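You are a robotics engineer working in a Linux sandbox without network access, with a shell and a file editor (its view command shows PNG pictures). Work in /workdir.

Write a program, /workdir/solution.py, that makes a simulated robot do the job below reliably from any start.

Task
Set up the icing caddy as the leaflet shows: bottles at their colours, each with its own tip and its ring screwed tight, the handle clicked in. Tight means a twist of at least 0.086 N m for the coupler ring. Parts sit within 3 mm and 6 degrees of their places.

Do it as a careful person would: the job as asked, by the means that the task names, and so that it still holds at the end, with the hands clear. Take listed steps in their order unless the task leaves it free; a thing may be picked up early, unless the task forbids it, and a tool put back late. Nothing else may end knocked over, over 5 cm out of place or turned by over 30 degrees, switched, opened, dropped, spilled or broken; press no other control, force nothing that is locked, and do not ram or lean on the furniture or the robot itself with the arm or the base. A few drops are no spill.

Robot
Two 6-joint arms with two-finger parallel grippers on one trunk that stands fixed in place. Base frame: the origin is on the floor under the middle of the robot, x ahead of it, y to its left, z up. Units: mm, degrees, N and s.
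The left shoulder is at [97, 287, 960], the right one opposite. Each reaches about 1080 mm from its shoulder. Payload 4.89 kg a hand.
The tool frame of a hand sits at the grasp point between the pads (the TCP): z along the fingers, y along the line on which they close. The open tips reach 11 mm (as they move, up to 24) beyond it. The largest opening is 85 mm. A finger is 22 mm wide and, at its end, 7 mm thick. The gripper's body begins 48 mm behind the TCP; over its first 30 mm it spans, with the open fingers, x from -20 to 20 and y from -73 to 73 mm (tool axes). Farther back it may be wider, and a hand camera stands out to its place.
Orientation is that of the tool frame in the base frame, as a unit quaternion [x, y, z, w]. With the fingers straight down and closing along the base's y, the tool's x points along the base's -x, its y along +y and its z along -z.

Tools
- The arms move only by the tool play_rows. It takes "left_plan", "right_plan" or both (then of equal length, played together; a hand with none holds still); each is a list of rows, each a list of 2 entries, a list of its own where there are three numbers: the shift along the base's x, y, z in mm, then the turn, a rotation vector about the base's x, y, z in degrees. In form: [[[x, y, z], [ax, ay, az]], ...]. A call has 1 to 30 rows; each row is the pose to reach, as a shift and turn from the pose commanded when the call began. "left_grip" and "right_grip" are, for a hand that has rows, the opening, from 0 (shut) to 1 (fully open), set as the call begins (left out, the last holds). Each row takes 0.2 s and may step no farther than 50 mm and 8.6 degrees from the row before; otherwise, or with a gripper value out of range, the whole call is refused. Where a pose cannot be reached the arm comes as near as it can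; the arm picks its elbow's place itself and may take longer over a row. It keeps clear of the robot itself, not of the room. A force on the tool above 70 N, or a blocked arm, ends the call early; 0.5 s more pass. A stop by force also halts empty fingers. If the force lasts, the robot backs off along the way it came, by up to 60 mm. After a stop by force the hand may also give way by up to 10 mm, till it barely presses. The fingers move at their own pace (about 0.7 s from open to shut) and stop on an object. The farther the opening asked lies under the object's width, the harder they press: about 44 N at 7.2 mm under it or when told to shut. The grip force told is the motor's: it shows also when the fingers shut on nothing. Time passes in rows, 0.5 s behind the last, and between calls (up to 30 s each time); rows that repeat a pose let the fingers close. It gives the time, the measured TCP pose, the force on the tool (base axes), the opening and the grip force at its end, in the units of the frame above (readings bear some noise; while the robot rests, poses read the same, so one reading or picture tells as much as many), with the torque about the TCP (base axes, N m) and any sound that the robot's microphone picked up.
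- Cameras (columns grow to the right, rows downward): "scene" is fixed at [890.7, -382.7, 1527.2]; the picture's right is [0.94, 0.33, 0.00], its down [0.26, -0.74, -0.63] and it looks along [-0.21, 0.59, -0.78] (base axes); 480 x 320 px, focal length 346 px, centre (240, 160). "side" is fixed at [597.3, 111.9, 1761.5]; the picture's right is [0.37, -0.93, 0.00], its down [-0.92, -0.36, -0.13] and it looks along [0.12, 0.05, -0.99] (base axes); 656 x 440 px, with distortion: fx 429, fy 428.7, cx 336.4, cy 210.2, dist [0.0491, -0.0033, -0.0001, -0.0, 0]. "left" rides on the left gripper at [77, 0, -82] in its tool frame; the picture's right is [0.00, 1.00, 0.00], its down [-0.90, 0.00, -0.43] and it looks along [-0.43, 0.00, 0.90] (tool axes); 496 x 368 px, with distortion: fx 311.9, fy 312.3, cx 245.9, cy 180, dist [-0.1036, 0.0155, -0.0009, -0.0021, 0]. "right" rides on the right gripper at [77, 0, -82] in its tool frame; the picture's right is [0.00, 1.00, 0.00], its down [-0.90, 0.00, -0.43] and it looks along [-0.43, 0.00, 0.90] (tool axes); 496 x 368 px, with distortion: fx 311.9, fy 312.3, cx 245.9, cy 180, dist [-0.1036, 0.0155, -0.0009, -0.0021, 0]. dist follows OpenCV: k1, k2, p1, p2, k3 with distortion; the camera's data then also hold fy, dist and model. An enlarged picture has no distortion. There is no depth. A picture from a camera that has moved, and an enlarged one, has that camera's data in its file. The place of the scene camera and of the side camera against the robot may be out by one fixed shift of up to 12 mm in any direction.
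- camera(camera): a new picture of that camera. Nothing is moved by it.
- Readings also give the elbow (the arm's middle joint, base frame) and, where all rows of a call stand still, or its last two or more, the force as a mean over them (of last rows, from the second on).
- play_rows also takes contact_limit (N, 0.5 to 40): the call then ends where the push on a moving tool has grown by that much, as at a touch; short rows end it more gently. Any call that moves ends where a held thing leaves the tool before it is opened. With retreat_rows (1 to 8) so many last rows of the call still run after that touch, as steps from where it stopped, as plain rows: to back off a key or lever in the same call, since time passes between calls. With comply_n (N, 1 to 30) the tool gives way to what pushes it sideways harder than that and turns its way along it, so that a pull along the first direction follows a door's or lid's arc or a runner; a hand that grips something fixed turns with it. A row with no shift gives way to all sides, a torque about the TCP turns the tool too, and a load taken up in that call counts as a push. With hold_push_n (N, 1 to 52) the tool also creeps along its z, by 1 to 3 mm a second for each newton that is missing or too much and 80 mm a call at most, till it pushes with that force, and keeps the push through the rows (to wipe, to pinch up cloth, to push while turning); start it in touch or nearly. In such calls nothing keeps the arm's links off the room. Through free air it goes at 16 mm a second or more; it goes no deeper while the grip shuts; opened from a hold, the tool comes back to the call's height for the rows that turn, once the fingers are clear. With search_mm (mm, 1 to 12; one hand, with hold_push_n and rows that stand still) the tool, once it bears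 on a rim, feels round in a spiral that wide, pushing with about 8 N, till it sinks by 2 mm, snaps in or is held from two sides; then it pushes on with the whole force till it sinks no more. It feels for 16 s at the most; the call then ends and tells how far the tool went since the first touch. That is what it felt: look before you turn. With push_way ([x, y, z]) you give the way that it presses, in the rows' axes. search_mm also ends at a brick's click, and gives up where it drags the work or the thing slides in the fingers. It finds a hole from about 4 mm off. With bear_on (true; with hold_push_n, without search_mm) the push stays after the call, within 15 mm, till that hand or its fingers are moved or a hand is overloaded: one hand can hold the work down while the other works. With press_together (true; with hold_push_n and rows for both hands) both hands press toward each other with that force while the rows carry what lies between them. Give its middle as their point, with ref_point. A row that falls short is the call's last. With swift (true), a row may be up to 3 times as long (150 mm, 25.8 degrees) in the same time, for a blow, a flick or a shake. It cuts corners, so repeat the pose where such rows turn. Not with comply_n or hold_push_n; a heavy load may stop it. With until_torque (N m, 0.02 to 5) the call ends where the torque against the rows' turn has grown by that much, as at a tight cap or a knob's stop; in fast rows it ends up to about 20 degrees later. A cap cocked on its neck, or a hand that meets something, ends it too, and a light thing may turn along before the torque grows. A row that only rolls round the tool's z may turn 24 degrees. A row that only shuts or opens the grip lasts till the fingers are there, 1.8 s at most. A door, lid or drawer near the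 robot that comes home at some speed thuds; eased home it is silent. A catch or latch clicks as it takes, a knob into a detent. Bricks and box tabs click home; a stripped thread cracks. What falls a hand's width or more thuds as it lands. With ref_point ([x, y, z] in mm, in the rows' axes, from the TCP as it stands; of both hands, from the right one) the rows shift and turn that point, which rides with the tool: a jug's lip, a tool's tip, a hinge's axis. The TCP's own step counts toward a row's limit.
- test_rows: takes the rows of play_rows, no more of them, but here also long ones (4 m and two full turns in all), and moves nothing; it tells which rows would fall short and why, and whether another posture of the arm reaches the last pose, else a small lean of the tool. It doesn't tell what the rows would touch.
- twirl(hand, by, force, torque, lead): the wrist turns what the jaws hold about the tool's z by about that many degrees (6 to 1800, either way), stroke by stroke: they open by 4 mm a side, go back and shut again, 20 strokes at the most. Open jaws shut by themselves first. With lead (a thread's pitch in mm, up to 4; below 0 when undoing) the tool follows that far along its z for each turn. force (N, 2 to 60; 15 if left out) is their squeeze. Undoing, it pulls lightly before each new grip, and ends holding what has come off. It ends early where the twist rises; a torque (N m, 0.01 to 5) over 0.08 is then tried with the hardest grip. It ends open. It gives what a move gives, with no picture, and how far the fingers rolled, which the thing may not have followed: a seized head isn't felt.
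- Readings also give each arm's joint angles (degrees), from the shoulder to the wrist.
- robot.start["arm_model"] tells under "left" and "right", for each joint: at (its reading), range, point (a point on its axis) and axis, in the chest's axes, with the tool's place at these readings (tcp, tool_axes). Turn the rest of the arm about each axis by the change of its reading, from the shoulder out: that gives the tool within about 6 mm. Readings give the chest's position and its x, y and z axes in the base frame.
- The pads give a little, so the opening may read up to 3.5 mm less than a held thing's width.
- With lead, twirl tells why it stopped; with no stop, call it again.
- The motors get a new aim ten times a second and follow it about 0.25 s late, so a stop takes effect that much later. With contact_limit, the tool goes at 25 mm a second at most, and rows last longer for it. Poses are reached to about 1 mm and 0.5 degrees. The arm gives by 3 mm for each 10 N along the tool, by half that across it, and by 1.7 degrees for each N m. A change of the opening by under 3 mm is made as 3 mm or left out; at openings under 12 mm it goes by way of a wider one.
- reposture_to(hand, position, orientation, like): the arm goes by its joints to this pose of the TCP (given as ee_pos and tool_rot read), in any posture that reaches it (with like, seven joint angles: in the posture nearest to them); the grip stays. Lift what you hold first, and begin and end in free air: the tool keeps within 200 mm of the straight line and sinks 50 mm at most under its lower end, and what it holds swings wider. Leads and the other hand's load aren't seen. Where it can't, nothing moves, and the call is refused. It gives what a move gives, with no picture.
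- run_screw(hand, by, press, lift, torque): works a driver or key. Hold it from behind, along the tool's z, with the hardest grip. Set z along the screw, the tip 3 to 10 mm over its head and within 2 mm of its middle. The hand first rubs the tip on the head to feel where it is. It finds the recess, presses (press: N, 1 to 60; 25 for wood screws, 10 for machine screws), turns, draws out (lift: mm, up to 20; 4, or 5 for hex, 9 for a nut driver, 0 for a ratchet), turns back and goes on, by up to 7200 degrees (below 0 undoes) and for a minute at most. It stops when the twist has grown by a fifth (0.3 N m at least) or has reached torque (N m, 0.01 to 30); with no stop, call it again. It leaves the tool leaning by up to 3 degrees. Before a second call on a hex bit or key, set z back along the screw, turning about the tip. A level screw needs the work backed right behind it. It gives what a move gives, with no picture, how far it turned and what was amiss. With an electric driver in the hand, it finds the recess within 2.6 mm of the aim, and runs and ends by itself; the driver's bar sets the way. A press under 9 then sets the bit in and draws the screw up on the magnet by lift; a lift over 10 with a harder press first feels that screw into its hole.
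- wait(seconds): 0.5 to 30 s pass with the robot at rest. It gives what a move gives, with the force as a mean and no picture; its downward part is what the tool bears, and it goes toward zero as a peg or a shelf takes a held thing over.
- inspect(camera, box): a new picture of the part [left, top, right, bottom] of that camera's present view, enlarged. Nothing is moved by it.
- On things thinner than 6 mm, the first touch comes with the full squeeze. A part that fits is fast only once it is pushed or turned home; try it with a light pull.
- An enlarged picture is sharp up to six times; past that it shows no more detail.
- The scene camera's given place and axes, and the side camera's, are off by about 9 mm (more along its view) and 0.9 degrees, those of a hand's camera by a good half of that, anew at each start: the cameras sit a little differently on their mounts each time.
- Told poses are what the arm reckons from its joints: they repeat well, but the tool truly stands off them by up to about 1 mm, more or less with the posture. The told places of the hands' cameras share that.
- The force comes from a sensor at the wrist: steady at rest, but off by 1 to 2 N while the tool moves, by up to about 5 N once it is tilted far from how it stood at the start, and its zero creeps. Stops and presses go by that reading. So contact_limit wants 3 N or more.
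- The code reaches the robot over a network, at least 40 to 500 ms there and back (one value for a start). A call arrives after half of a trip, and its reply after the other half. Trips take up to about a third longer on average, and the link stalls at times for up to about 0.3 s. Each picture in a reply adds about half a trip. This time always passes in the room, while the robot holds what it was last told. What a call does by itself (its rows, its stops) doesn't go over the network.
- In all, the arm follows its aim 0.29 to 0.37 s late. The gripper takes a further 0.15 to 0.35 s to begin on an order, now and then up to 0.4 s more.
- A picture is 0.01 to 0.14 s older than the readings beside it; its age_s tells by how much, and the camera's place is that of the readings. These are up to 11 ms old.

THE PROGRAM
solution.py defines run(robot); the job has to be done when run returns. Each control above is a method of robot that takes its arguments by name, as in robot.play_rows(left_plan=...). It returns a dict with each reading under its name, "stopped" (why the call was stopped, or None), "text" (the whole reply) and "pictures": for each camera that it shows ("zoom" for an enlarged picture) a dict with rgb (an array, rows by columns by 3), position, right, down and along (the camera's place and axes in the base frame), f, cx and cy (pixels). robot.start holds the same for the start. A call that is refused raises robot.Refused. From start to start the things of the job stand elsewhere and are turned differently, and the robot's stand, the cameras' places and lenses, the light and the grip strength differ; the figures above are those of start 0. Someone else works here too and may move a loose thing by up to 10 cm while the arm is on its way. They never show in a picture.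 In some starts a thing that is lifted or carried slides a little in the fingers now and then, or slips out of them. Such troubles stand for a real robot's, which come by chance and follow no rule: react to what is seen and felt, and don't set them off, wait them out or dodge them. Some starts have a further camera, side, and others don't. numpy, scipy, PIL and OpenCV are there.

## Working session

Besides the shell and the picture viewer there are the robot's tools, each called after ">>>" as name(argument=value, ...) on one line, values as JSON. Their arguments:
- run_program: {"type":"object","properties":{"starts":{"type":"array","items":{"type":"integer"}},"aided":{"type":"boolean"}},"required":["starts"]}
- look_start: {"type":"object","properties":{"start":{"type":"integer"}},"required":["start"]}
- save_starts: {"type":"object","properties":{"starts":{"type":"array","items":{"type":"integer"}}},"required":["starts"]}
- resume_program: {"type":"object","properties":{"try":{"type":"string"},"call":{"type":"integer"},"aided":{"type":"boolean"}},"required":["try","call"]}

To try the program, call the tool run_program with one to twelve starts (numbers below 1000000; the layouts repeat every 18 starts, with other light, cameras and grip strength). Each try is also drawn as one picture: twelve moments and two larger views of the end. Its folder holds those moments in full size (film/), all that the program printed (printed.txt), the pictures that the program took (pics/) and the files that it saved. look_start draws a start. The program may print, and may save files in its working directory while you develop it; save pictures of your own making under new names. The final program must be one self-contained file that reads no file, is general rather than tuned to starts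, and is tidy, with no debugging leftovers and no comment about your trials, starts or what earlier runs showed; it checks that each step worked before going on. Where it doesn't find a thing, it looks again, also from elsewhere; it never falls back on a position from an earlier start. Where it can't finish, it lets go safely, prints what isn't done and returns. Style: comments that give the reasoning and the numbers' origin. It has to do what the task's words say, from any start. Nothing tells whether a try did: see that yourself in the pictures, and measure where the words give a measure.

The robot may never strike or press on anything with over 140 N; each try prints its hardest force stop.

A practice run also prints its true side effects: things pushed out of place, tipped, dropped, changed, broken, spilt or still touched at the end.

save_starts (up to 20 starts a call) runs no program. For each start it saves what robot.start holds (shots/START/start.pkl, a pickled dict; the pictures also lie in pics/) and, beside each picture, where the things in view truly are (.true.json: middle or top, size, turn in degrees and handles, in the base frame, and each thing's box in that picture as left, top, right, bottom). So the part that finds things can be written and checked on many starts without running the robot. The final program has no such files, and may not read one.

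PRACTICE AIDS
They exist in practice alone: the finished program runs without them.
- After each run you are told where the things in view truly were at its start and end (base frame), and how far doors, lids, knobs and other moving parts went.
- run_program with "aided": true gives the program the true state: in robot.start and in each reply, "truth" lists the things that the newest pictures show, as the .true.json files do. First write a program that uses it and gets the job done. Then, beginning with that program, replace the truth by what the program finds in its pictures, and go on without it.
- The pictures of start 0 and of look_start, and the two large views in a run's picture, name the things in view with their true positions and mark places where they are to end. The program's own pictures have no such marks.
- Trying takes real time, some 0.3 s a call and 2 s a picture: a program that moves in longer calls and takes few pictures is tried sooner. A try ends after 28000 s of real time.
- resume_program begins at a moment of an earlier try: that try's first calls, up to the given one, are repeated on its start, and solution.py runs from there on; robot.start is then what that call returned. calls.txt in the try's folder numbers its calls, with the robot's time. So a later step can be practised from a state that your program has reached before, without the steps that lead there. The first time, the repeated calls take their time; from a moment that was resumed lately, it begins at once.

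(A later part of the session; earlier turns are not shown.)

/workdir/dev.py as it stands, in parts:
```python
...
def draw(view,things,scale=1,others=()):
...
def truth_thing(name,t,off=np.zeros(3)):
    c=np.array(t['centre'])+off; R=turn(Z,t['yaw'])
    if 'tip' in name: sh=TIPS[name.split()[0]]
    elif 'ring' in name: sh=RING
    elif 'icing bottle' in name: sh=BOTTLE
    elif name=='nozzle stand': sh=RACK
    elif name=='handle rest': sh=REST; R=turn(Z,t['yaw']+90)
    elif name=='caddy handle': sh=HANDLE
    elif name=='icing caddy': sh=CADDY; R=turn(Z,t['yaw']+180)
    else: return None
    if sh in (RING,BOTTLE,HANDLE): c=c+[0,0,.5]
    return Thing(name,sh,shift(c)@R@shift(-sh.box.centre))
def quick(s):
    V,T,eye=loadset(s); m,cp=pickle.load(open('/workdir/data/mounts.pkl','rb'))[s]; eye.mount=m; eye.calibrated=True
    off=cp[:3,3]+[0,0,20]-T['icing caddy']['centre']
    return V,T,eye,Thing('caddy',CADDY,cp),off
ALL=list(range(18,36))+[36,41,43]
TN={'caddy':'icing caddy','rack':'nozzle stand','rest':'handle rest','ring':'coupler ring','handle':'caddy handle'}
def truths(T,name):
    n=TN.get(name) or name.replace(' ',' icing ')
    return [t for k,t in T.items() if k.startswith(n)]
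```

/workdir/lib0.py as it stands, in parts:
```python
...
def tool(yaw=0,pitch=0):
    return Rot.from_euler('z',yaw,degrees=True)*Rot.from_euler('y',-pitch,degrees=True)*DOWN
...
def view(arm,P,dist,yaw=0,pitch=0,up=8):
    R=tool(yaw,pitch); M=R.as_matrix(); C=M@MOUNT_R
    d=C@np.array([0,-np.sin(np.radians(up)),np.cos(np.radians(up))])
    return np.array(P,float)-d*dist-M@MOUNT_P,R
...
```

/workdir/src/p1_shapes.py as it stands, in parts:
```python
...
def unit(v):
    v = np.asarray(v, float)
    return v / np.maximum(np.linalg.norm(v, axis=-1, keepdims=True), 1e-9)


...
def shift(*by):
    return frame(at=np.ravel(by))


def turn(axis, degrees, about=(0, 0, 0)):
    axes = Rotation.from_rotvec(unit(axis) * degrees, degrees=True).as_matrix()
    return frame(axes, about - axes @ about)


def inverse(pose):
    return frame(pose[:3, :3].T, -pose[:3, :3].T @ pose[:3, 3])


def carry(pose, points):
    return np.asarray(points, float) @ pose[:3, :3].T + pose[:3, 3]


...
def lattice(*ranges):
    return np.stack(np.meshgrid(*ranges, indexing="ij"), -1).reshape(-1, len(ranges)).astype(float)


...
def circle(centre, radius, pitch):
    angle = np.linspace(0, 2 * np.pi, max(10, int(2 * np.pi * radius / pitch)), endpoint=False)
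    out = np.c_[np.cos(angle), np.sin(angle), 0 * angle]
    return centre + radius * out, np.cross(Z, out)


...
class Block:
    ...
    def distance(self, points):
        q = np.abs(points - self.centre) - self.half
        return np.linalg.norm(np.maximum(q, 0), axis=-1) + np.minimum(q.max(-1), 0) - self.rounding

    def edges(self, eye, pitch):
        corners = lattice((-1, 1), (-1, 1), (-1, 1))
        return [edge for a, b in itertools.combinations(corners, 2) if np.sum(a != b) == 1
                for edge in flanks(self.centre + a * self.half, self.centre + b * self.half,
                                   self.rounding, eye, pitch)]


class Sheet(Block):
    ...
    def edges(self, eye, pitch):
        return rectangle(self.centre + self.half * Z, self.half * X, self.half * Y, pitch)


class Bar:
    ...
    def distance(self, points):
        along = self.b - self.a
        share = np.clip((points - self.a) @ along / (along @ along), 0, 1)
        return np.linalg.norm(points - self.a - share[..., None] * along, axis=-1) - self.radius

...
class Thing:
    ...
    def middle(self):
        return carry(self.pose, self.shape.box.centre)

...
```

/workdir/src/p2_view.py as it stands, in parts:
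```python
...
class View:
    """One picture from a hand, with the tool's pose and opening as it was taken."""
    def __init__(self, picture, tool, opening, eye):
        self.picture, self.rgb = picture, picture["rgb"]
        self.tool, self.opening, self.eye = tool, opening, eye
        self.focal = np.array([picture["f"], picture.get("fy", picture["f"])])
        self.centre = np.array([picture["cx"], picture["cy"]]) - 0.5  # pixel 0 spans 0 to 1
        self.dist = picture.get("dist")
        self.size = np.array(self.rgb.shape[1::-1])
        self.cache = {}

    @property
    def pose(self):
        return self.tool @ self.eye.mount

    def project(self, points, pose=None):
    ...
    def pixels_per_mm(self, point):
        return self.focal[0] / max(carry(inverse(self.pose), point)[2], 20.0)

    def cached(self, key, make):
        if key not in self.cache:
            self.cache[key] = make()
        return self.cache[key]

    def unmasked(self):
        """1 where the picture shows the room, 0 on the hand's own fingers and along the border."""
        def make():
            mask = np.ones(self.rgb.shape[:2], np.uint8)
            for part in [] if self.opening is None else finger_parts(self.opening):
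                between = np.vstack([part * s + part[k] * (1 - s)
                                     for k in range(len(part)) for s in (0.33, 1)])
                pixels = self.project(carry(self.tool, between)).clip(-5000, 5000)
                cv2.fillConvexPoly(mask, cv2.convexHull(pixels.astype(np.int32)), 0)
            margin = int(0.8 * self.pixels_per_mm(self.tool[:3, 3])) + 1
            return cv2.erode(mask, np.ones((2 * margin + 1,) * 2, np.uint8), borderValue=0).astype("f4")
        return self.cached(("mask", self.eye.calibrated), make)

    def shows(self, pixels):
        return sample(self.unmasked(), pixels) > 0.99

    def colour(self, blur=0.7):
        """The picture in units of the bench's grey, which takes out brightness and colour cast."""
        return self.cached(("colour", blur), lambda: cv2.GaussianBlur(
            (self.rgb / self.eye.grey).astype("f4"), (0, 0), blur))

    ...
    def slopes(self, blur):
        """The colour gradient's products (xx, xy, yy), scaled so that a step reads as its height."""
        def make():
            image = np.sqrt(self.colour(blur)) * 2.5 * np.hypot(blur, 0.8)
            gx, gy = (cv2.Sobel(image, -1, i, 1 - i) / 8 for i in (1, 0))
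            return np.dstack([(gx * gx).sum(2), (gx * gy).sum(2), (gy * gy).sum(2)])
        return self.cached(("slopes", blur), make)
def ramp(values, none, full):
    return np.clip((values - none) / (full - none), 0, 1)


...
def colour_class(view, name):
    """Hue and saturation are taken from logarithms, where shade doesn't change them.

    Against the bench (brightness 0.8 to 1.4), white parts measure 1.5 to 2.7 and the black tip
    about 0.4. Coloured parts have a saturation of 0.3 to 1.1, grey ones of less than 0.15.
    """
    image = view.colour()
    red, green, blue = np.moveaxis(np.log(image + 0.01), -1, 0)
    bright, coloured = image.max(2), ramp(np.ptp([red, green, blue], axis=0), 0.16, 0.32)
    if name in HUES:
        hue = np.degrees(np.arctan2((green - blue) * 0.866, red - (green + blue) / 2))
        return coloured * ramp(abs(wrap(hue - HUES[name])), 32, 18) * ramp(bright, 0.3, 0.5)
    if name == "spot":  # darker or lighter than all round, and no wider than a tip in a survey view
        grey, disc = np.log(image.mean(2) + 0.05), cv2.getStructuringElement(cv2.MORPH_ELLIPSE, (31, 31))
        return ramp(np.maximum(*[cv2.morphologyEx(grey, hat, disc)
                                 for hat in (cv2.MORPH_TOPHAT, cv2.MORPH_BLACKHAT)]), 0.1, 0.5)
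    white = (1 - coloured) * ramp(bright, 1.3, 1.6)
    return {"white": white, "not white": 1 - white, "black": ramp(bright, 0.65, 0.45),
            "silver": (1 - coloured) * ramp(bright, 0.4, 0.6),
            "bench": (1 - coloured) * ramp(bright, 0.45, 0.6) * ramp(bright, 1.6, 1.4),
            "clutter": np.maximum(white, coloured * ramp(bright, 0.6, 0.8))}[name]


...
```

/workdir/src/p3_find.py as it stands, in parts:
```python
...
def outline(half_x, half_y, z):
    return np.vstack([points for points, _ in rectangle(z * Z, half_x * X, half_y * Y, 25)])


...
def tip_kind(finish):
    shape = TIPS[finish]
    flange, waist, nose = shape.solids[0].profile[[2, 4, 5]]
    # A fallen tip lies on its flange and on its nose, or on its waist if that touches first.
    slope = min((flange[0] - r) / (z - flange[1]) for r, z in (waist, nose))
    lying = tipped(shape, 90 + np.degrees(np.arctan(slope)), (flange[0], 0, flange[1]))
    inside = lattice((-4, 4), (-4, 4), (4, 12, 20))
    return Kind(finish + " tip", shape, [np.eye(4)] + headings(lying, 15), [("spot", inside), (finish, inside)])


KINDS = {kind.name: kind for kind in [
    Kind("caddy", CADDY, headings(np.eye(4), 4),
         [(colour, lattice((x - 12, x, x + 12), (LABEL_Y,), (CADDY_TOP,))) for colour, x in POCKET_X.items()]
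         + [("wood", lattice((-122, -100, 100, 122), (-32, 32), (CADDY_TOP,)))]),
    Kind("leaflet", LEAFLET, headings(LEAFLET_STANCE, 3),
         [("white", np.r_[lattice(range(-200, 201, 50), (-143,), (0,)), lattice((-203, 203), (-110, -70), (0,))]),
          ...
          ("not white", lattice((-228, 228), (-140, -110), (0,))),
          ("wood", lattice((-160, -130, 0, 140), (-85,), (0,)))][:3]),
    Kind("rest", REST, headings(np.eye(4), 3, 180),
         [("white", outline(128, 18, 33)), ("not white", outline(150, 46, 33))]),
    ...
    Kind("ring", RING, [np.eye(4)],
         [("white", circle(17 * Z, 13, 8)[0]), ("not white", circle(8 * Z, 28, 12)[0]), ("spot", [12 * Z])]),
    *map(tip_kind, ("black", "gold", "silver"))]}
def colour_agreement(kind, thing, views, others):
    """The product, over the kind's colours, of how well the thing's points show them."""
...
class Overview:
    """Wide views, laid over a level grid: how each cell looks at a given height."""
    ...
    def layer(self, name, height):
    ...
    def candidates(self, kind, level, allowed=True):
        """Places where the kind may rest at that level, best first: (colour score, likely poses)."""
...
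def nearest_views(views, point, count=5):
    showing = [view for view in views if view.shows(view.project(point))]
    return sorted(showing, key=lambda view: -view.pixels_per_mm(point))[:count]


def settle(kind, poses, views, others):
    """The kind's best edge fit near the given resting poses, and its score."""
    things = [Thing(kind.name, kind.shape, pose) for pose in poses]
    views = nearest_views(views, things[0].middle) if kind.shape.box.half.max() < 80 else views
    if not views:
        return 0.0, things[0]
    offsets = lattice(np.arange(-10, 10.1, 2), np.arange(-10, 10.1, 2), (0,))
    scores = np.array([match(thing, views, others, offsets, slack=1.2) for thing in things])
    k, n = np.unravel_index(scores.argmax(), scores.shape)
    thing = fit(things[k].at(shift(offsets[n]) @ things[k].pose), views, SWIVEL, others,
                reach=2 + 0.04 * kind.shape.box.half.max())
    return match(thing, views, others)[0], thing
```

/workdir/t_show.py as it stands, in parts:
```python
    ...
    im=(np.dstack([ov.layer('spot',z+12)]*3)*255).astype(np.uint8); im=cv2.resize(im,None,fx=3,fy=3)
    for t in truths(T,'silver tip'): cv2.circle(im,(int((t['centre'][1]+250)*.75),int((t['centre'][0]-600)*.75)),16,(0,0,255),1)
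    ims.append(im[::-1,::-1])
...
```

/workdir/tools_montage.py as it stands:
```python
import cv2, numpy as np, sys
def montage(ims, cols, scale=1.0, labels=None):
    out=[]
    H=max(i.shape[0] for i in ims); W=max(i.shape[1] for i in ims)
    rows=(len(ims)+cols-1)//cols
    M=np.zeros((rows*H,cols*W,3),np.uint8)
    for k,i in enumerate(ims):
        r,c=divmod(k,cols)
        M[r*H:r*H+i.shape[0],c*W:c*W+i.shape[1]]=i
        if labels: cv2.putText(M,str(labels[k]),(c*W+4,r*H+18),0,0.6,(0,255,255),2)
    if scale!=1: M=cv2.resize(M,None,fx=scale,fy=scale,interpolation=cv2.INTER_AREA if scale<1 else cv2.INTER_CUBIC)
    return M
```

View /workdir/v/a.png

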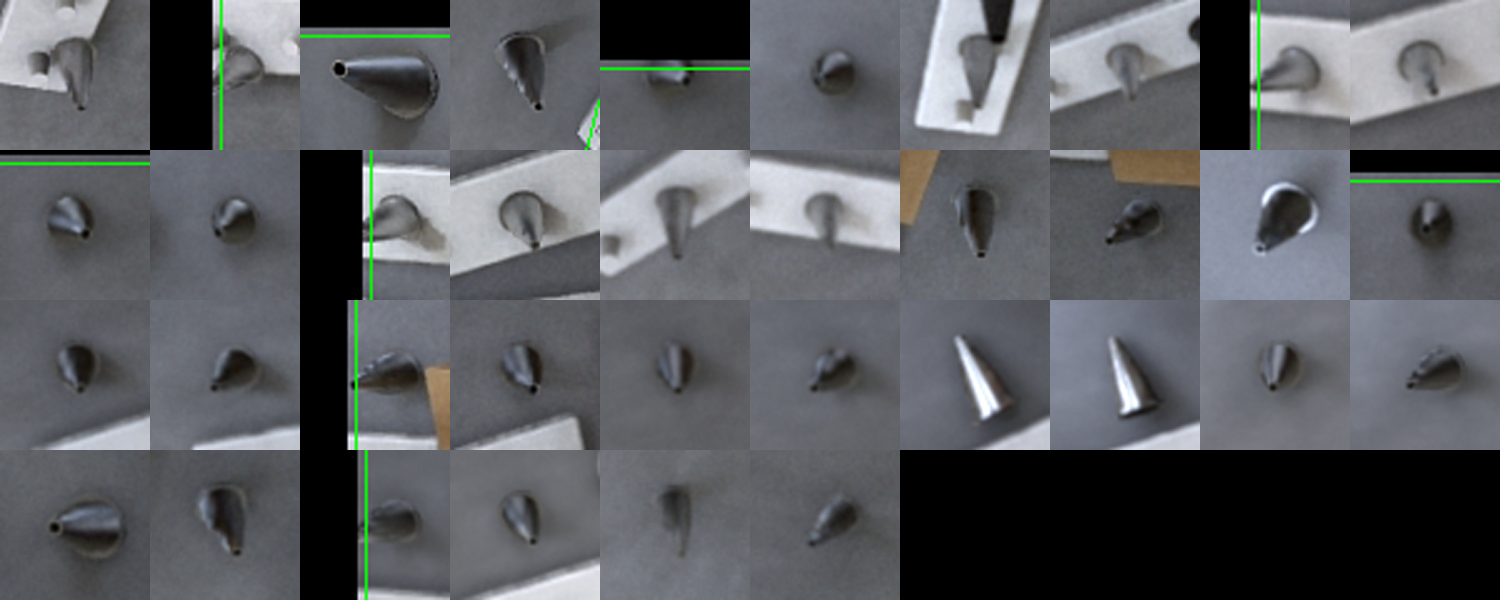

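```bash
cd /workdir && python - <<'E'
s=open('src/p2_view.py').read()
a=s.index('    if name == "spot"'); b=s.index('    white = (1')
s=s[:a]+'''    if name in ("busy", "calm"):  # the silver tip mirrors the bench; only its sharp detail shows it
        xx, _, yy = np.moveaxis(view.slopes(1.0), -1, 0)
        busy = ramp(cv2.GaussianBlur(np.sqrt(xx + yy).clip(0, 0.4), (0, 0), 2.5), 0.05, 0.2)
        return busy if name == "busy" else 1 - busy
'''+s[b:]
s=s.replace('''        self.cache = {}

    @property''','''        self.cache, self.known = {}, []

    def without(self, things):
        """The same picture with the things masked out, to look for what they don't explain."""
        other = View(self.picture, self.tool, self.opening, self.eye)
        other.known = list(things)
        return other

    @property''')
s=s.replace('''            margin = int(0.8''','''            for thing in self.known:
                points = carry(thing.pose, thing.shape.edges(carry(inverse(thing.pose), self.pose[:3, 3]))[0])
                pixels = self.project(points).clip(-5000, 5000).astype(np.int32)
                if thing.shape is RACK:  # tips stand on it, so only its edges go
                    for pixel in pixels:
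                        cv2.circle(mask, tuple(pixel), 2, 0, -1)
                else:
                    cv2.fillConvexPoly(mask, cv2.convexHull(pixels), 0)
            margin = int(0.8''')
s=s.replace('''            return np.dstack([(gx * gx).sum(2), (gx * gy).sum(2), (gy * gy).sum(2)])''','''            products = np.dstack([(gx * gx).sum(2), (gx * gy).sum(2), (gy * gy).sum(2)])
            return products * self.unmasked()[..., None]''')
open('src/p2_view.py','w').write(s)
s=open('src/p3_find.py').read()
s=s.replace('''[("spot", inside), (finish, inside)])''','''
                [("busy", inside), (finish, inside), ("calm", circle(15 * Z, 34, 20)[0])])''')
s=s.replace(''', ("spot", [12 * Z])]''',']')
s=s.replace(''',
          ("wood", lattice((-160, -130, 0, 140), (-85,), (0,)))][:3]),''',''']),''')
open('src/p3_find.py','w').write(s)
E
cat > t_find2.py <<'E'
from dev import *
ims=[]
for s in [int(a) for a in sys.argv[1:]]:
    V,T,eye,cad,off=quick(s); F=[v for v in V if v.tag=='calib']
    views=[v for v in V if v.tag=='survey']+[F[1],F[3]]; z=cad.pose[2,3]
    known=[x for x in (truth_thing(k,t,off) for k,t in T.items() if 'silver' not in k) if x]
    for t in known:
        if 'tip' in t.name and T[t.name]['tilt']>20: t.pose=settle(KINDS[t.name.replace(' icing','')],[shift(t.middle[0],t.middle[1],z)@st for st in KINDS[t.name.replace(' icing','')].stances],views,[])[1].pose
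    t=T['leaflet']; c=np.array(t['centre'])+off; c[2]=z; known.append(Thing('leaflet',LEAFLET,shift(c)@turn(Z,t['yaw'])@shift(0,-96.5,0)@LEAFLET_STANCE))
    views=[v.without(known) for v in views]
    ov=Overview(views,(550,-300),(1250,700)); 
    free=np.all([t.distance(ov.points(z+6),10)>(5 if t.name!='nozzle stand' else -1) for t in known],0)
    rack=[t for t in known if t.name=='nozzle stand'][0]
    name='silver tip'; kind=KINDS[name]; tr=truths(T,name)[0]; c=np.array(tr['centre'])+off
    C=sorted(ov.candidates(kind,z,free)+ov.candidates(kind,z+10,rack.distance(ov.points(z+5),10)<1),key=lambda x:-x[0])
    d=[np.abs(carry(p[0],(0,0,17))-c).max() for _,p in C]; k=[i for i,x in enumerate(d) if x<=10]
    R=[(*settle(kind,p,views,known),cc) for cc,p in C[:8]]
    print(s,tr['centre'],tr['tilt'],'rank',k[:1],[f'{e:.2f},{cc:.2f},{np.linalg.norm(t.middle-c):.0f}' for e,t,cc in R])
    im=(np.dstack([ov.layer('busy',z+12)]*3)*255).astype(np.uint8); im=cv2.resize(im,None,fx=2,fy=2)
    cv2.circle(im,(int((c[1]+300)*.5),int((c[0]-550)*.5)),14,(0,0,255),1); ims.append(im[::-1,::-1])
cv2.imwrite(f'v/a{sys.argv[1]}.png',montage(ims[:6],3))
E
(python t_find2.py 18 19 20 21 22 23 24 25 26 > v/o1.txt 2>&1 &  python t_find2.py 27 28 29 30 31 32 33 34 35 > v/o2.txt 2>&1; wait); cat v/o1.txt v/o2.txt
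```

```text
18 [941.0, -16.0, 767.0] 0 rank [] ['0.21,0.63,255', '0.24,0.63,290', '0.28,0.49,325', '0.26,0.44,188', '0.17,0.44,280', '0.25,0.44,320', '0.32,0.43,366', '0.28,0.41,374']
19 [973.0, 75.0, 757.0] 0 rank [1] ['0.22,0.65,358', '0.36,0.61,1', '0.27,0.51,284', '0.29,0.50,412', '0.19,0.44,342', '0.29,0.43,412', '0.17,0.40,322', '0.20,0.39,365']
20 [728.0, 66.0, 757.0] 0 rank [0] ['0.31,0.68,1', '0.22,0.62,485', '0.23,0.60,203', '0.19,0.57,410', '0.32,0.54,512', '0.22,0.51,448', '0.32,0.51,251', '0.24,0.48,212']
21 [987.0, -42.0, 767.0] 0 rank [] ['0.23,0.54,315', '0.22,0.53,278', '0.23,0.52,257', '0.23,0.50,257', '0.18,0.49,306', '0.18,0.47,290', '0.20,0.45,223', '0.23,0.45,270']
22 [844.0, 25.0, 767.0] 0 rank [] ['0.22,0.60,362', '0.22,0.58,361', '0.22,0.58,310', '0.22,0.58,317', '0.28,0.56,393', '0.22,0.54,337', '0.23,0.53,444', '0.22,0.52,297']
23 [749.0, 48.0, 757.0] 0 rank [0] ['0.38,0.65,1', '0.26,0.61,185', '0.24,0.61,410', '0.25,0.60,399', '0.26,0.58,371', '0.30,0.55,238', '0.22,0.54,438', '0.22,0.54,348']
24 [856.0, 25.0, 767.0] 0 rank [] ['0.24,0.63,360', '0.22,0.63,326', '0.20,0.55,288', '0.23,0.51,262', '0.12,0.49,373', '0.27,0.49,170', '0.17,0.41,396', '0.25,0.41,248']
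25 [957.0, -34.0, 767.0] 0 rank [] ['0.21,0.56,281', '0.22,0.54,253', '0.26,0.48,335', '0.23,0.48,286', '0.20,0.47,249', '0.22,0.46,161', '0.31,0.45,330', '0.19,0.45,283']
26 [912.0, 55.0, 757.0] 0 rank [] ['0.22,0.59,3', '0.24,0.57,343', '0.24,0.57,343', '0.22,0.52,381', '0.29,0.50,357', '0.33,0.46,404', '0.17,0.46,340', '0.18,0.45,364']
27 [729.0, 119.0, 757.0] 0 rank [0] ['0.43,0.62,1', '0.27,0.61,490', '0.21,0.60,481', '0.28,0.49,347', '0.22,0.47,347', '0.18,0.46,311', '0.34,0.45,404', '0.25,0.45,316']
28 [799.0, -15.0, 757.0] 0 rank [4] ['0.26,0.67,356', '0.26,0.67,356', '0.24,0.65,325', '0.32,0.58,1', '0.32,0.57,1', '0.24,0.56,397', '0.25,0.53,192', '0.24,0.52,400']
29 [803.0, 31.0, 757.0] 0 rank [2] ['0.24,0.62,396', '0.22,0.62,366', '0.33,0.58,1', '0.30,0.50,281', '0.25,0.47,237', '0.20,0.45,238', '0.34,0.45,334', '0.25,0.44,258']
30 [800.0, -28.0, 757.0] 0 rank [0] ['0.31,0.70,1', '0.21,0.58,323', '0.22,0.58,332', '0.30,0.48,226', '0.34,0.47,278', '0.19,0.46,179', '0.24,0.43,207', '0.25,0.43,286']
31 [744.0, -32.0, 747.0] 105 rank [0] ['0.27,0.66,2', '0.23,0.62,364', '0.30,0.49,201', '0.25,0.48,209', '0.16,0.47,161', '0.23,0.45,203', '0.16,0.44,424', '0.25,0.43,174']
32 [757.0, -77.0, 757.0] 0 rank [0] ['0.35,0.66,1', '0.22,0.60,328', '0.29,0.50,163', '0.25,0.47,142', '0.18,0.45,120', '0.25,0.45,169', '0.18,0.44,363', '0.33,0.43,217']
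33 [937.0, 223.0, 757.0] 0 rank [2] ['0.23,0.61,494', '0.25,0.60,411', '0.28,0.58,1', '0.24,0.58,422', '0.25,0.57,432', '0.23,0.53,388', '0.27,0.53,428', '0.28,0.50,476']
34 [846.0, 19.0, 757.0] 0 rank [0] ['0.31,0.63,1', '0.21,0.60,400', '0.20,0.58,357', '0.20,0.58,379', '0.30,0.58,424', '0.26,0.56,224', '0.23,0.53,325', '0.22,0.49,357']
35 [980.0, 50.0, 757.0] 0 rank [0] ['0.29,0.71,1', '0.25,0.63,337', '0.22,0.63,299', '0.22,0.62,300', '0.22,0.57,216', '0.28,0.55,299', '0.31,0.55,369', '0.24,0.54,210']
```

View /workdir/v/a18.png

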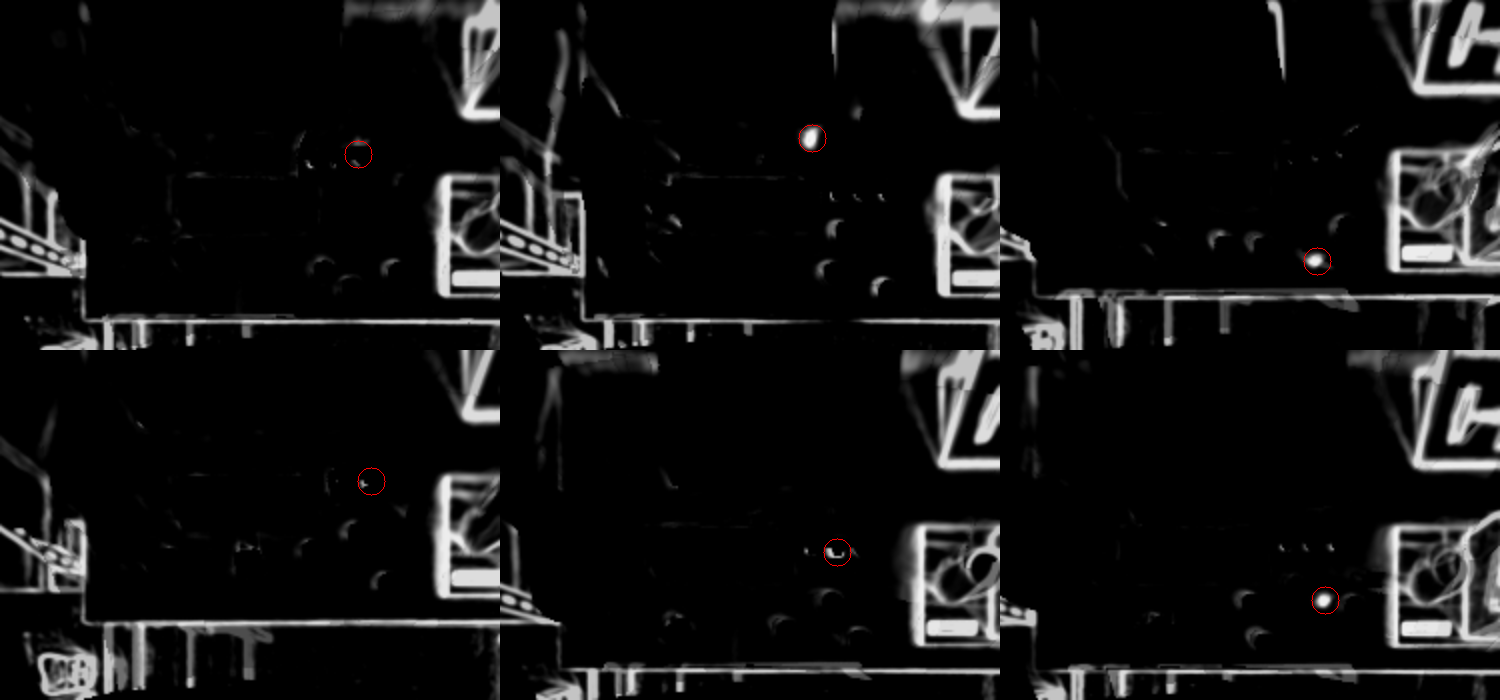

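```bash
cd /workdir && python - <<'E'
s=open('src/p2_view.py').read()
a=s.index('            for thing in self.known:'); b=s.index('        return self.cached(("mask"')
s=s[:a]+'''            margin = int(0.8 * self.pixels_per_mm(self.tool[:3, 3])) + 1
            mask = cv2.erode(mask, np.ones((2 * margin + 1,) * 2, np.uint8), borderValue=0)
            for thing in self.known:
                solid = thing.shape is not RACK  # tips stand on the rack, so only its outline goes
                edges = thing.shape.edges(carry(inverse(thing.pose), self.pose[:3, 3]))[0]
                hull = cv2.convexHull(self.project(carry(thing.pose, edges)).clip(-5000, 5000).astype(np.int32))
                cv2.polylines(mask, [hull], True, 0, 7)
                if solid:
                    cv2.fillConvexPoly(mask, hull, 0)
            return mask.astype("f4")
'''+s[b:]
s=s.replace('''"silver": (1 - coloured) * ramp(bright, 0.4, 0.6),''','''"silver": (1 - coloured) * ramp(bright, 0.3, 0.5) * ramp(bright, 2.1, 1.5),''')
s=s.replace('''            "bench": (1 - coloured) * ramp(bright, 0.45, 0.6) * ramp(bright, 1.6, 1.4),\n''','')
open('src/p2_view.py','w').write(s)
s=open('src/p3_find.py').read()
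s+='''

class Clutter:
    """Light or coloured things of unknown shape on the bench, such as the neighbouring job's.

    Only their ground plan is known, so they count as rising steeply from their outline.
    """
    name = "clutter"

    def __init__(self, overview, level):
        covered = overview.layer("clutter", level) > 0.55
        covered = ndimage.binary_fill_holes(ndimage.binary_closing(np.pad(covered, 8, "edge"), iterations=3))
        covered = ndimage.binary_opening(covered, np.ones((12, 12)))[8:-8, 8:-8]  # drops what is ring-sized
        self.inside = (ndimage.distance_transform_edt(covered)
                       - ndimage.distance_transform_edt(~covered) if covered.any() else np.full(covered.shape, -99.0)) * overview.CELL
        self.low, self.level = overview.low, level

    def depth(self, points):
        """How far inside the outline the points lie, seen from above."""
        cells = (points[..., :2] - self.low) / Overview.CELL
        return ndimage.map_coordinates(self.inside, np.moveaxis(cells, -1, 0), order=1, mode="nearest")

    def distance(self, points, exact_within=None):
        depth, height = self.depth(points), points[..., 2] - self.level
        return np.maximum.reduce([-depth, (height - 15 - 3 * depth) / np.hypot(1, 3), height - 270])


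def find(kind, overview, level, others, allowed, count=1):
    """The likeliest things of that kind, best first, each with a score from edges and colours."""
    seeds = overview.candidates(kind, level, allowed)
    for rack in others:
        if rack.shape is RACK and kind.shape in TIPS.values():
            on_rack = rack.distance(overview.points(level + RACK_TOP / 2)) < 1
            seeds += [(score, [pose for pose in poses if pose[2, 2] > 0.9] or poses)
                      for score, poses in overview.candidates(kind, level + RACK_TOP, on_rack)]
    seeds = sorted(seeds, key=lambda seed: -seed[0])[:count + 3]
    found = []
    for colour, poses in seeds:
        if colour > 0.4 * seeds[0][0]:
            edges, thing = settle(kind, poses, overview.views, others)
            found.append((edges * np.sqrt(colour_agreement(kind, thing, overview.views, others)), thing))
    found.sort(key=lambda entry: -entry[0])
    return [(score, thing) for k, (score, thing) in enumerate(found)
            if all(np.linalg.norm(thing.middle - better.middle) > 15 for _, better in found[:k])]
'''
open('src/p3_find.py','w').write(s)
E
cat > t_find.py <<'E'
from dev import *
TN['leaflet']='leaflet'
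ims=[]
for s in [int(a) for a in sys.argv[1:]] or ALL[:18]:
    V,T,eye,cad,off=quick(s); t0=time.time(); F=[v for v in V if v.tag=='calib']
    views=[v for v in V if v.tag=='survey']+[F[1],F[3]]; z=cad.pose[2,3]
    ov=Overview(views,(550,-300),(1250,700)); out=[]; known=[]; near=True
    for name,kind in KINDS.items():
        tr=truths(T,name)
        free=np.all([t.distance(ov.points(z+6),10)>(5 if t.name!='rack' else -1) for t in known],0) if known else True
        if name=='black tip':
            clutter=Clutter(Overview([v.without(known) for v in views],(550,-300),(1250,700)),z)
            hull=np.zeros(ov.cells.shape[:2],np.uint8)
            cv2.fillConvexPoly(hull,cv2.convexHull(((np.vstack([carry(t.pose,t.shape.bounds) for t in known if t.name!='leaflet'])[:,:2]-ov.low)/4).astype(np.int32)[:,::-1].copy()),1)
            near=(ndimage.distance_transform_edt(1-hull)*4<170)&(clutter.inside<-12)&(ov.cells[...,1]<known[2].middle[1])
            ims.append(cv2.resize(np.dstack([near*100,(clutter.inside>0)*255,~free*255]).astype(np.uint8),None,fx=2,fy=2)[::-1,::-1])
        o=Overview([v.without(known) for v in views],(550,-300),(1250,700)) if 'tip' in name else ov
        R=find(kind,o,z,known,free&near,len(tr)+3*('silver' in name))
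        pos=lambda t: t.middle if name!='leaflet' else carry(t.pose,(0,-150,0))+96*unit(np.r_[t.pose[:2,1],0])
        d=[min(np.linalg.norm((pos(t)-off)[:2]-np.array(x['centre'][:2])) for x in tr) for e,t in R]
        good=[i for i,x in enumerate(d) if x<3.5]; bad=[i for i,x in enumerate(d) if x>=3.5]
        known+=[R[i][1] for i in good]
        f=lambda i:f'{R[i][0]*100:.0f}'
        out.append(f"{name[:3]}:"+(f(good[-1]) if len(good)==len(tr) else 'MISS')+('/'+f(bad[0]) if bad else '')+(f'!{good[-1]}' if bad and good and bad[0]<good[-1] else ''))
    print(s,' '.join(out),np.round(d),round(time.time()-t0,1),flush=True)
cv2.imwrite(f'v/a{sys.argv[1]}.png',montage(ims[:9],3))
E
(python t_find.py 18 19 20 21 22 23 24 25 26 > v/o1.txt 2>&1 &  python t_find.py 27 28 29 30 31 32 33 34 35 > v/o2.txt 2>&1; wait); cat v/o1.txt v/o2.txt
```

```text
18 cad:61 lea:64/34 res:64/43 rac:54/31 pin:51/2 gre:44/0 blu:46/9 rin:51/10 bla:50/22 gol:56/14 sil:MISS/34 [  8. 187. 320. 254. 279.] 12.2
19 cad:63 lea:69/29 res:58/43 rac:57/37 pin:41/0 gre:51/3 blu:47/9 rin:42/9 bla:58/32 gol:44/21 sil:30/17 [  1. 283. 182. 368. 140. 327. 322.] 12.4
20 cad:61 lea:65/36 res:62/17 rac:54/32 pin:46/14 gre:44 blu:45/16 rin:55/10 bla:MISS/14 gol:MISS/40 sil:28/15 [  1. 421. 164. 405. 154. 196. 278.] 12.1
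21 cad:59 lea:78/35 res:55/41 rac:52/31 pin:48/13 gre:42 blu:39/0 rin:53/11 bla:MISS/22 gol:50/18 sil:MISS/18 [ 68. 261. 470. 222. 301. 306. 289.] 11.4
22 cad:60 lea:78/28 res:59/47 rac:59/35 pin:37 gre:39 blu:46/10 rin:55/10 bla:54 gol:49/11 sil:39/16 [  1. 170. 211. 237. 176. 283.] 11.3
23 cad:61 lea:72/37 res:50/40 rac:63/27 pin:43/10 gre:41 blu:42/7 rin:58/11 bla:56 gol:44/18 sil:36/15 [  1. 185. 141. 153. 138.] 11.1
24 cad:62 lea:68/30 res:57/38 rac:56/24 pin:48 gre:44 blu:48/0 rin:52/8 bla:49/31 gol:37/18 sil:36/15 [  1. 169. 213.  46. 179.] 12.0
25 cad:58 lea:71/27 res:61/47 rac:57/32 pin:45/4 gre:45 blu:47/11 rin:53/27 bla:59 gol:51/15 sil:MISS/17 [ 13. 160. 335. 248. 383. 277.] 11.3
26 cad:60 lea:74/32 res:60/40 rac:61/34 pin:48 gre:40 blu:47/1 rin:50/10 bla:58/16 gol:54/18 sil:23/18 [  0. 250. 343. 277. 321. 300.] 10.6
27 cad:61 lea:79/34 res:56/43 rac:53/31 pin:49/0 gre:44 blu:45/0 rin:53/11 bla:56/27 gol:MISS/16 sil:38/16 [  1. 316. 347. 477. 311. 311. 325.] 10.8
28 cad:62 lea:68/23 res:57/39 rac:55/36 pin:45/7 gre:48 blu:43/6 rin:55/11 bla:51/13 gol:44/19 sil:26/16 [  1. 151. 152.  85. 131.] 12.8
29 cad:61 lea:68/34 res:56/41 rac:58/32 pin:45/0 gre:42 blu:43/8 rin:50/11 bla:58 gol:50/16 sil:29/16 [  1. 237. 257. 235. 228.] 13.0
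30 cad:60 lea:53/17 res:63/44 rac:54/36 pin:47/3 gre:48 blu:42/13 rin:51/10 bla:31/15 gol:53/19 sil:29/17 [  1. 182. 207. 179. 170. 176.] 11.5
31 cad:61 lea:63/29 res:64/51 rac:52/34 pin:44 gre:46 blu:42/13 rin:51/10 bla:45/10 gol:48/16 sil:16/16!1 [209.   2. 161. 257. 170. 278.] 11.3
32 cad:62 lea:72/30 res:64/51 rac:61/35 pin:45 gre:44 blu:44/0 rin:51/11 bla:54/15 gol:37/15 sil:33/17 [  1. 168. 120. 139. 115.] 11.7
33 cad:61 lea:71/33 res:62/44 rac:58/36 pin:48/13 gre:37 blu:43/10 rin:54/12 bla:56/17 gol:35/10 sil:23/16 [  1. 320. 384. 493. 471. 411.] 11.8
34 cad:62 lea:76/29 res:60/17 rac:62/27 pin:50/14 gre:41 blu:41/2 rin:57/10 bla:52 gol:52/13 sil:29/16 [  1. 264. 180. 165. 202. 206. 212.] 11.3
35 cad:59 lea:67/29 res:51/45 rac:61/33 pin:38/4 gre:41 blu:38/0 rin:56/11 bla:52 gol:52/6 sil:26/16 [  1. 174. 299. 318. 260. 141.] 10.7
```

View /workdir/v/a27.png

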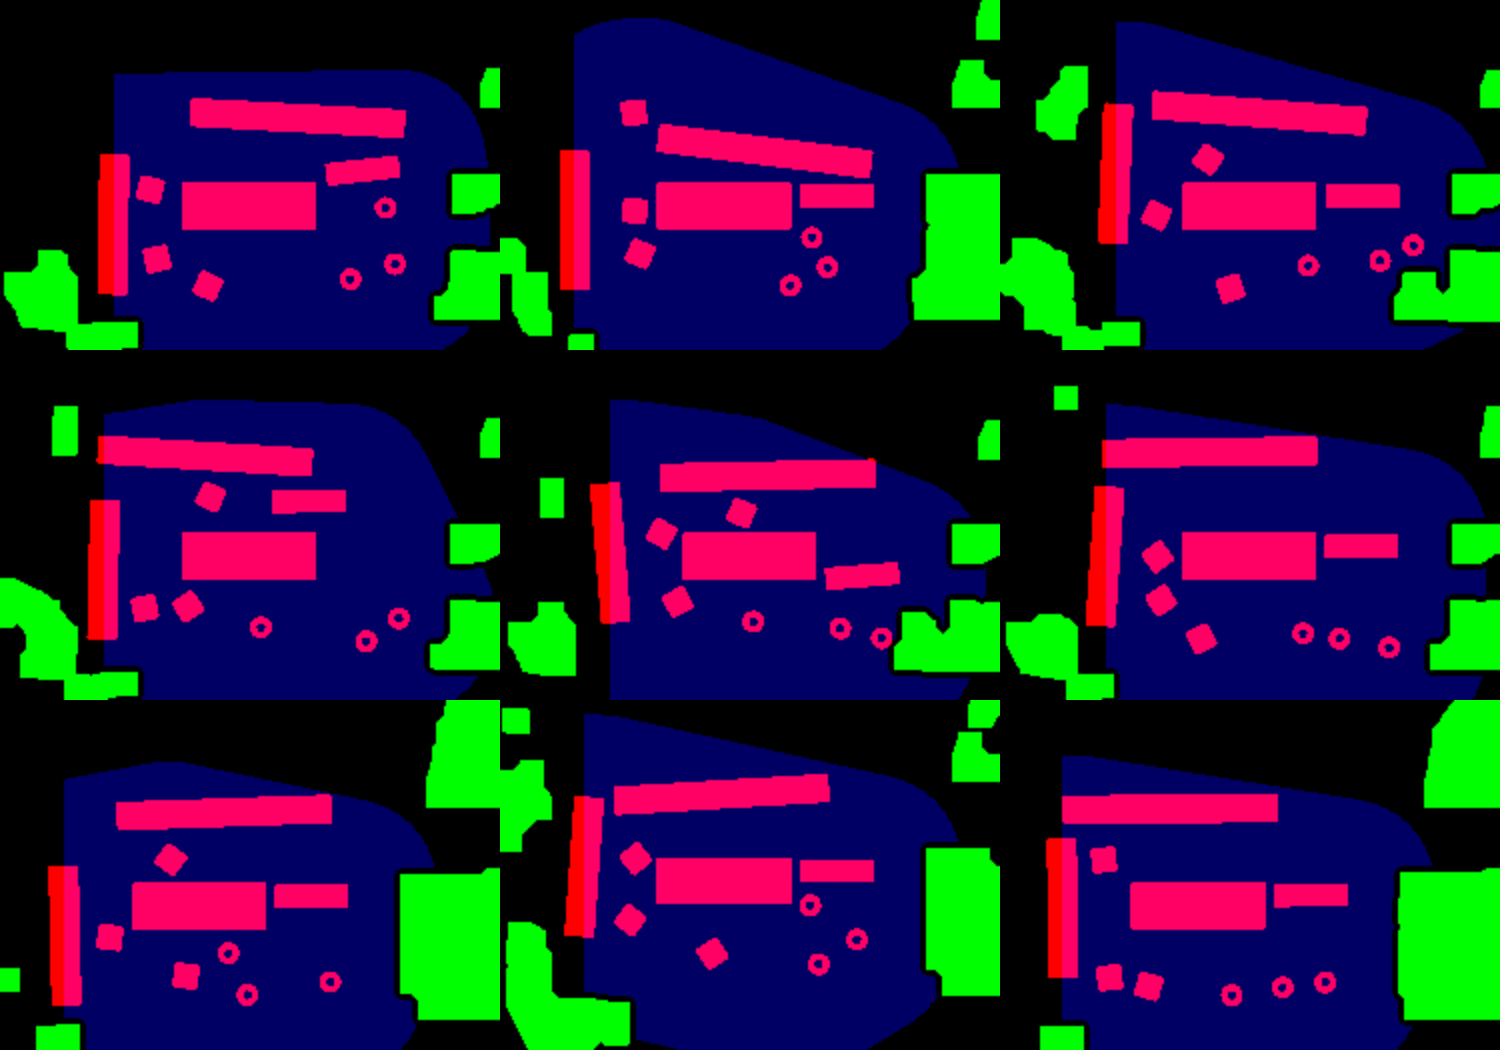

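```bash
cd /workdir && cat > t_find2.py <<'E'
from dev import *
ims=[]
for s,name in ((20,'black tip'),(20,'gold tip'),(21,'black tip'),(27,'gold tip'),(18,'silver tip'),(21,'silver tip'),(25,'silver tip'),(31,'silver tip')):
    V,T,eye,cad,off=quick(s); F=[v for v in V if v.tag=='calib']
    views=[v for v in V if v.tag=='survey']+[F[1],F[3]]; z=cad.pose[2,3]
    known=[x for x in (truth_thing(k,t,off) for k,t in T.items() if 'tip' not in k) if x]
    mv=[v.without(known) for v in views]; ov=Overview(mv,(550,-300),(1250,700))
    kind=KINDS[name]; tr=truths(T,name)[0]; c=np.array(tr['centre'])+off
    R=find(kind,ov,z,known,np.linalg.norm(ov.cells-c[:2],axis=-1)<80,3)
    lv=z+(10 if tr['centre'][2]>762 else 0); poses=[shift(c[0],c[1],lv)@st for st in kind.stances]
    print(s,name,tr['centre'],tr['tilt'],[(round(e,2),np.round(t.middle-c),round(t.tilt)) for e,t in R[:3]],'true masked/un',[round(settle(kind,poses,w,known)[0],2) for w in (mv,views)])
    for v in nearest_views(views,c,3):
        u=v.project(c).astype(int); im=cv2.copyMakeBorder(draw(v.without(known),[R[0][1]] if R else [],3),150,150,150,150,0)[3*u[1]+30:3*u[1]+270,3*u[0]+30:3*u[0]+270]; ims.append(im)
cv2.imwrite('v/a.png',montage(ims,6))
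E
python t_find2.py
```

```text
20 black tip [945.0, 100.0, 767.0] 0 [(np.float64(0.22), array([ -0.,  -2., -10.]), 0)] true masked/un [0.0, np.float64(0.52)]
20 gold tip [982.0, -26.0, 748.0] 100 [(np.float64(0.4), array([-2.,  3.,  0.]), 99), (np.float64(0.14), array([-57., -63.,   0.]), 99), (np.float64(0.07), array([-17.,  16.,  19.]), 0)] true masked/un [np.float64(0.43), np.float64(0.41)]
21 black tip [983.0, 8.0, 767.0] 0 [(np.float64(0.5), array([0., 1., 0.]), 0)] true masked/un [np.float64(0.65), np.float64(0.61)]
27 gold tip [908.0, -99.0, 767.0] 0 [(np.float64(0.4), array([0., 2., 0.]), 0), (np.float64(0.03), array([ -5.,   6., -19.]), 99)] true masked/un [np.float64(0.51), np.float64(0.51)]
18 silver tip [941.0, -16.0, 767.0] 0 [(np.float64(0.12), array([-10.,  -4., -10.]), 105), (np.float64(0.1), array([ -5.,  38., -20.]), 105), (np.float64(0.09), array([ -7., -19., -20.]), 105)] true masked/un [0.0, np.float64(0.26)]
21 silver tip [987.0, -42.0, 767.0] 0 [(np.float64(0.38), array([-4., 51.,  0.]), 0), (np.float64(0.27), array([0., 1., 0.]), 0), (np.float64(0.09), array([ 18.,  48., -20.]), 105)] true masked/un [np.float64(0.41), np.float64(0.34)]
25 silver tip [957.0, -34.0, 767.0] 0 [(np.float64(0.25), array([-91.,  33., -10.]), 0), (np.float64(0.22), array([  6.,  -8., -10.]), 105), (np.float64(0.18), array([ 10.,   7., -20.]), 105)] true masked/un [0.0, np.float64(0.36)]
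31 silver tip [744.0, -32.0, 747.0] 105 [(np.float64(0.24), array([26., 70., 20.]), 0), (np.float64(0.18), array([44., 61., -0.]), 105), (np.float64(0.15), array([ 0.,  2., -0.]), 105)] true masked/un [np.float64(0.26), np.float64(0.34)]
```

View /workdir/v/a.png

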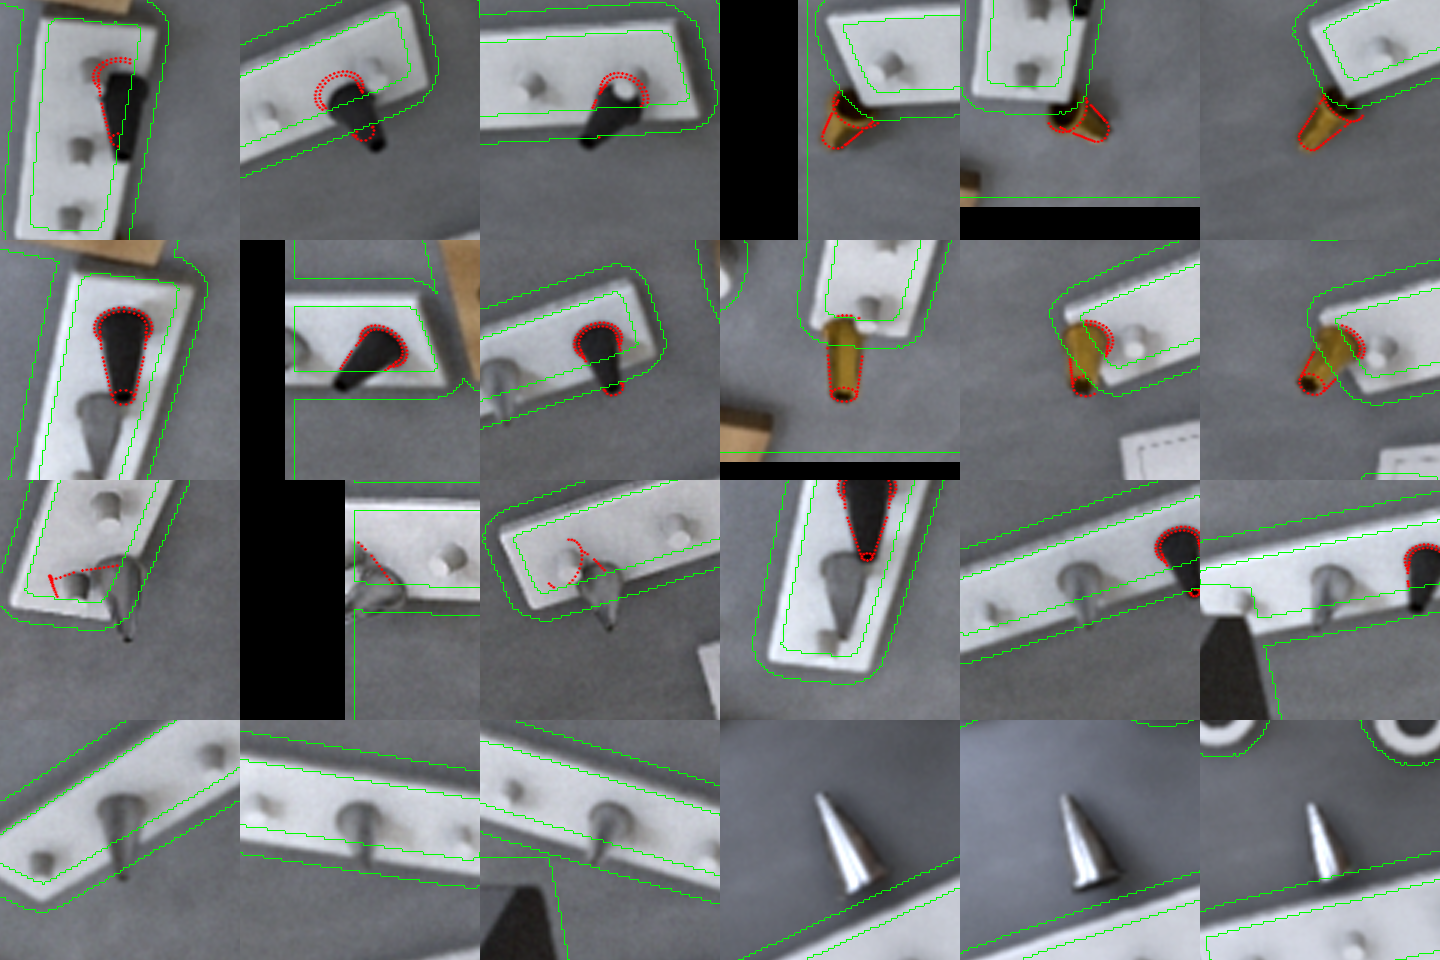

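```bash
cd /workdir && python - <<'E'
s=open('src/p2_view.py').read()
a=s.index('            for thing in self.known:'); b=s.index('        return self.cached(("mask"')
s=s[:a]+'''            for thing in self.known:
                edges = thing.shape.edges(carry(inverse(thing.pose), self.pose[:3, 3]))[0]
                hull = cv2.convexHull(self.project(carry(thing.pose, edges)).clip(-5000, 5000).astype(np.int32))
                cv2.polylines(cv2.fillConvexPoly(mask, hull, 0), [hull], True, 0, 7)
            return mask.astype("f4")
'''+s[b:]
s=s.replace('''np.maximum(white, coloured * ramp(bright, 0.6, 0.8))''','''np.maximum(ramp(bright, 1.6, 1.8), coloured * ramp(bright, 0.6, 0.8))''')
open('src/p2_view.py','w').write(s)
s=open('src/p3_find.py').read()
s=s.replace("def settle(kind, poses, views, others):","def settle(kind, poses, views, others, span=10):")
s=s.replace("lattice(np.arange(-10, 10.1, 2), np.arange(-10, 10.1, 2), (0,))","lattice(*[np.arange(-span, span + 1, 2)] * 2, (0,))")
a=s.index('def find(')
s=s[:a]+'''def find(kind, views, overview, level, others, allowed, count=1):
    """The likeliest things of that kind, best first, each with a score from edges and colours."""
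    seeds = overview.candidates(kind, level, allowed)[:count + 3]
    fits = [settle(kind, poses, views, others) for colour, poses in seeds if colour > 0.4 * seeds[0][0]]
    for rack in others:
        if rack.shape is RACK and kind.shape in TIPS.values():  # tips may stand anywhere on it
            fits += [settle(kind, [rack.pose @ shift(x, 0, RACK_TOP)], views, others, span=26)
                     for x in (-50, 0, 50)]
    tips_and_rings = [thing for thing in others if thing.shape.box.half.max() < 20]
    found = sorted([(edges * np.sqrt(colour_agreement(kind, thing, views, others)), thing)
                    for edges, thing in fits], key=lambda entry: -entry[0])
    return [(score, thing) for k, (score, thing) in enumerate(found)
            if all(np.linalg.norm(thing.middle - other.middle) > 15
                   for other in tips_and_rings + [better for _, better in found[:k]])]
'''
open('src/p3_find.py','w').write(s)
s=open('t_find.py').read()
s=s.replace("find(kind,o,","find(kind,views,o,").replace("(550,-300)","(550,-420)")
open('t_find.py','w').write(s)
E
(python t_find.py 18 19 20 21 22 23 24 25 26 > v/o1.txt 2>&1 &  python t_find.py 27 28 29 30 31 32 33 34 35 > v/o2.txt 2>&1; wait); cat v/o1.txt v/o2.txt | sed 's/cad.*bla:/bla:/'
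```

```text
18 bla:38/13 gol:55/15 sil:21/16 [  0. 187. 320. 253. 279. 236.  41.  90.] 15.0
19 bla:54/30 gol:44/18 sil:28/17 [  0. 283. 401. 368. 328. 381. 300. 186. 122. 149.] 13.0
20 bla:37/14 gol:34/1 sil:29/15 [  1. 255. 421. 164. 405. 154. 227. 215. 195.] 12.9
21 bla:37/9 gol:46/9 sil:24/13 [  1. 261. 470. 222. 301. 306. 289. 177.  65.] 13.0
22 bla:50/0 gol:49/11 sil:33/16 [  1. 170. 211. 237. 284. 176. 283.  50.  68.] 13.0
23 bla:56/0 gol:44/18 sil:35/15 [  1. 185. 141. 153. 138. 134. 114. 114.] 13.5
24 bla:45/30 gol:35/18 sil:28/15 [  1. 169. 247. 213. 322. 179.  51.  49.] 14.1
25 bla:59/0 gol:51/15 sil:28/15 [  1. 160. 335. 248. 280. 199. 383.  67.  53.] 13.6
26 bla:49/15 gol:47/18 sil:22/15 [  0. 343. 250. 321. 277. 300.  61. 141.  95.] 12.8
27 bla:40/27 gol:40/16 sil:38/16 [  1. 316. 347. 477. 311. 311. 233. 325.] 12.8
28 bla:35/13 gol:45/19 sil:23/16 [  1. 151. 178. 152.  63.  75.] 13.9
29 bla:55/0 gol:49/16 sil:MISS/16 [237. 257. 235.  11. 228. 120.  59.  80.] 13.8
30 bla:34/16 gol:48/7 sil:31/15 [  1. 207. 182. 179. 176. 184. 170. 159.] 13.6
31 bla:40/10 gol:48/16 sil:15/16!2 [209. 174.   2. 161. 170.  76.  58.] 12.9
32 bla:55/15 gol:33/17 sil:33/16 [  1. 142. 169. 120. 115. 104. 104. 143. 116.] 13.3
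33 bla:42/17 gol:35/10 sil:23/16 [  1. 320. 384. 493. 471. 411. 211. 167.] 13.8
34 bla:51/0 gol:50/15 sil:24/16 [  1. 264. 180. 165. 202. 206. 212.  78.  64.  84.] 13.6
35 bla:42/12 gol:47/17 sil:27/15 [  1. 174. 271. 299. 318. 474. 142. 123. 123.] 13.7
```

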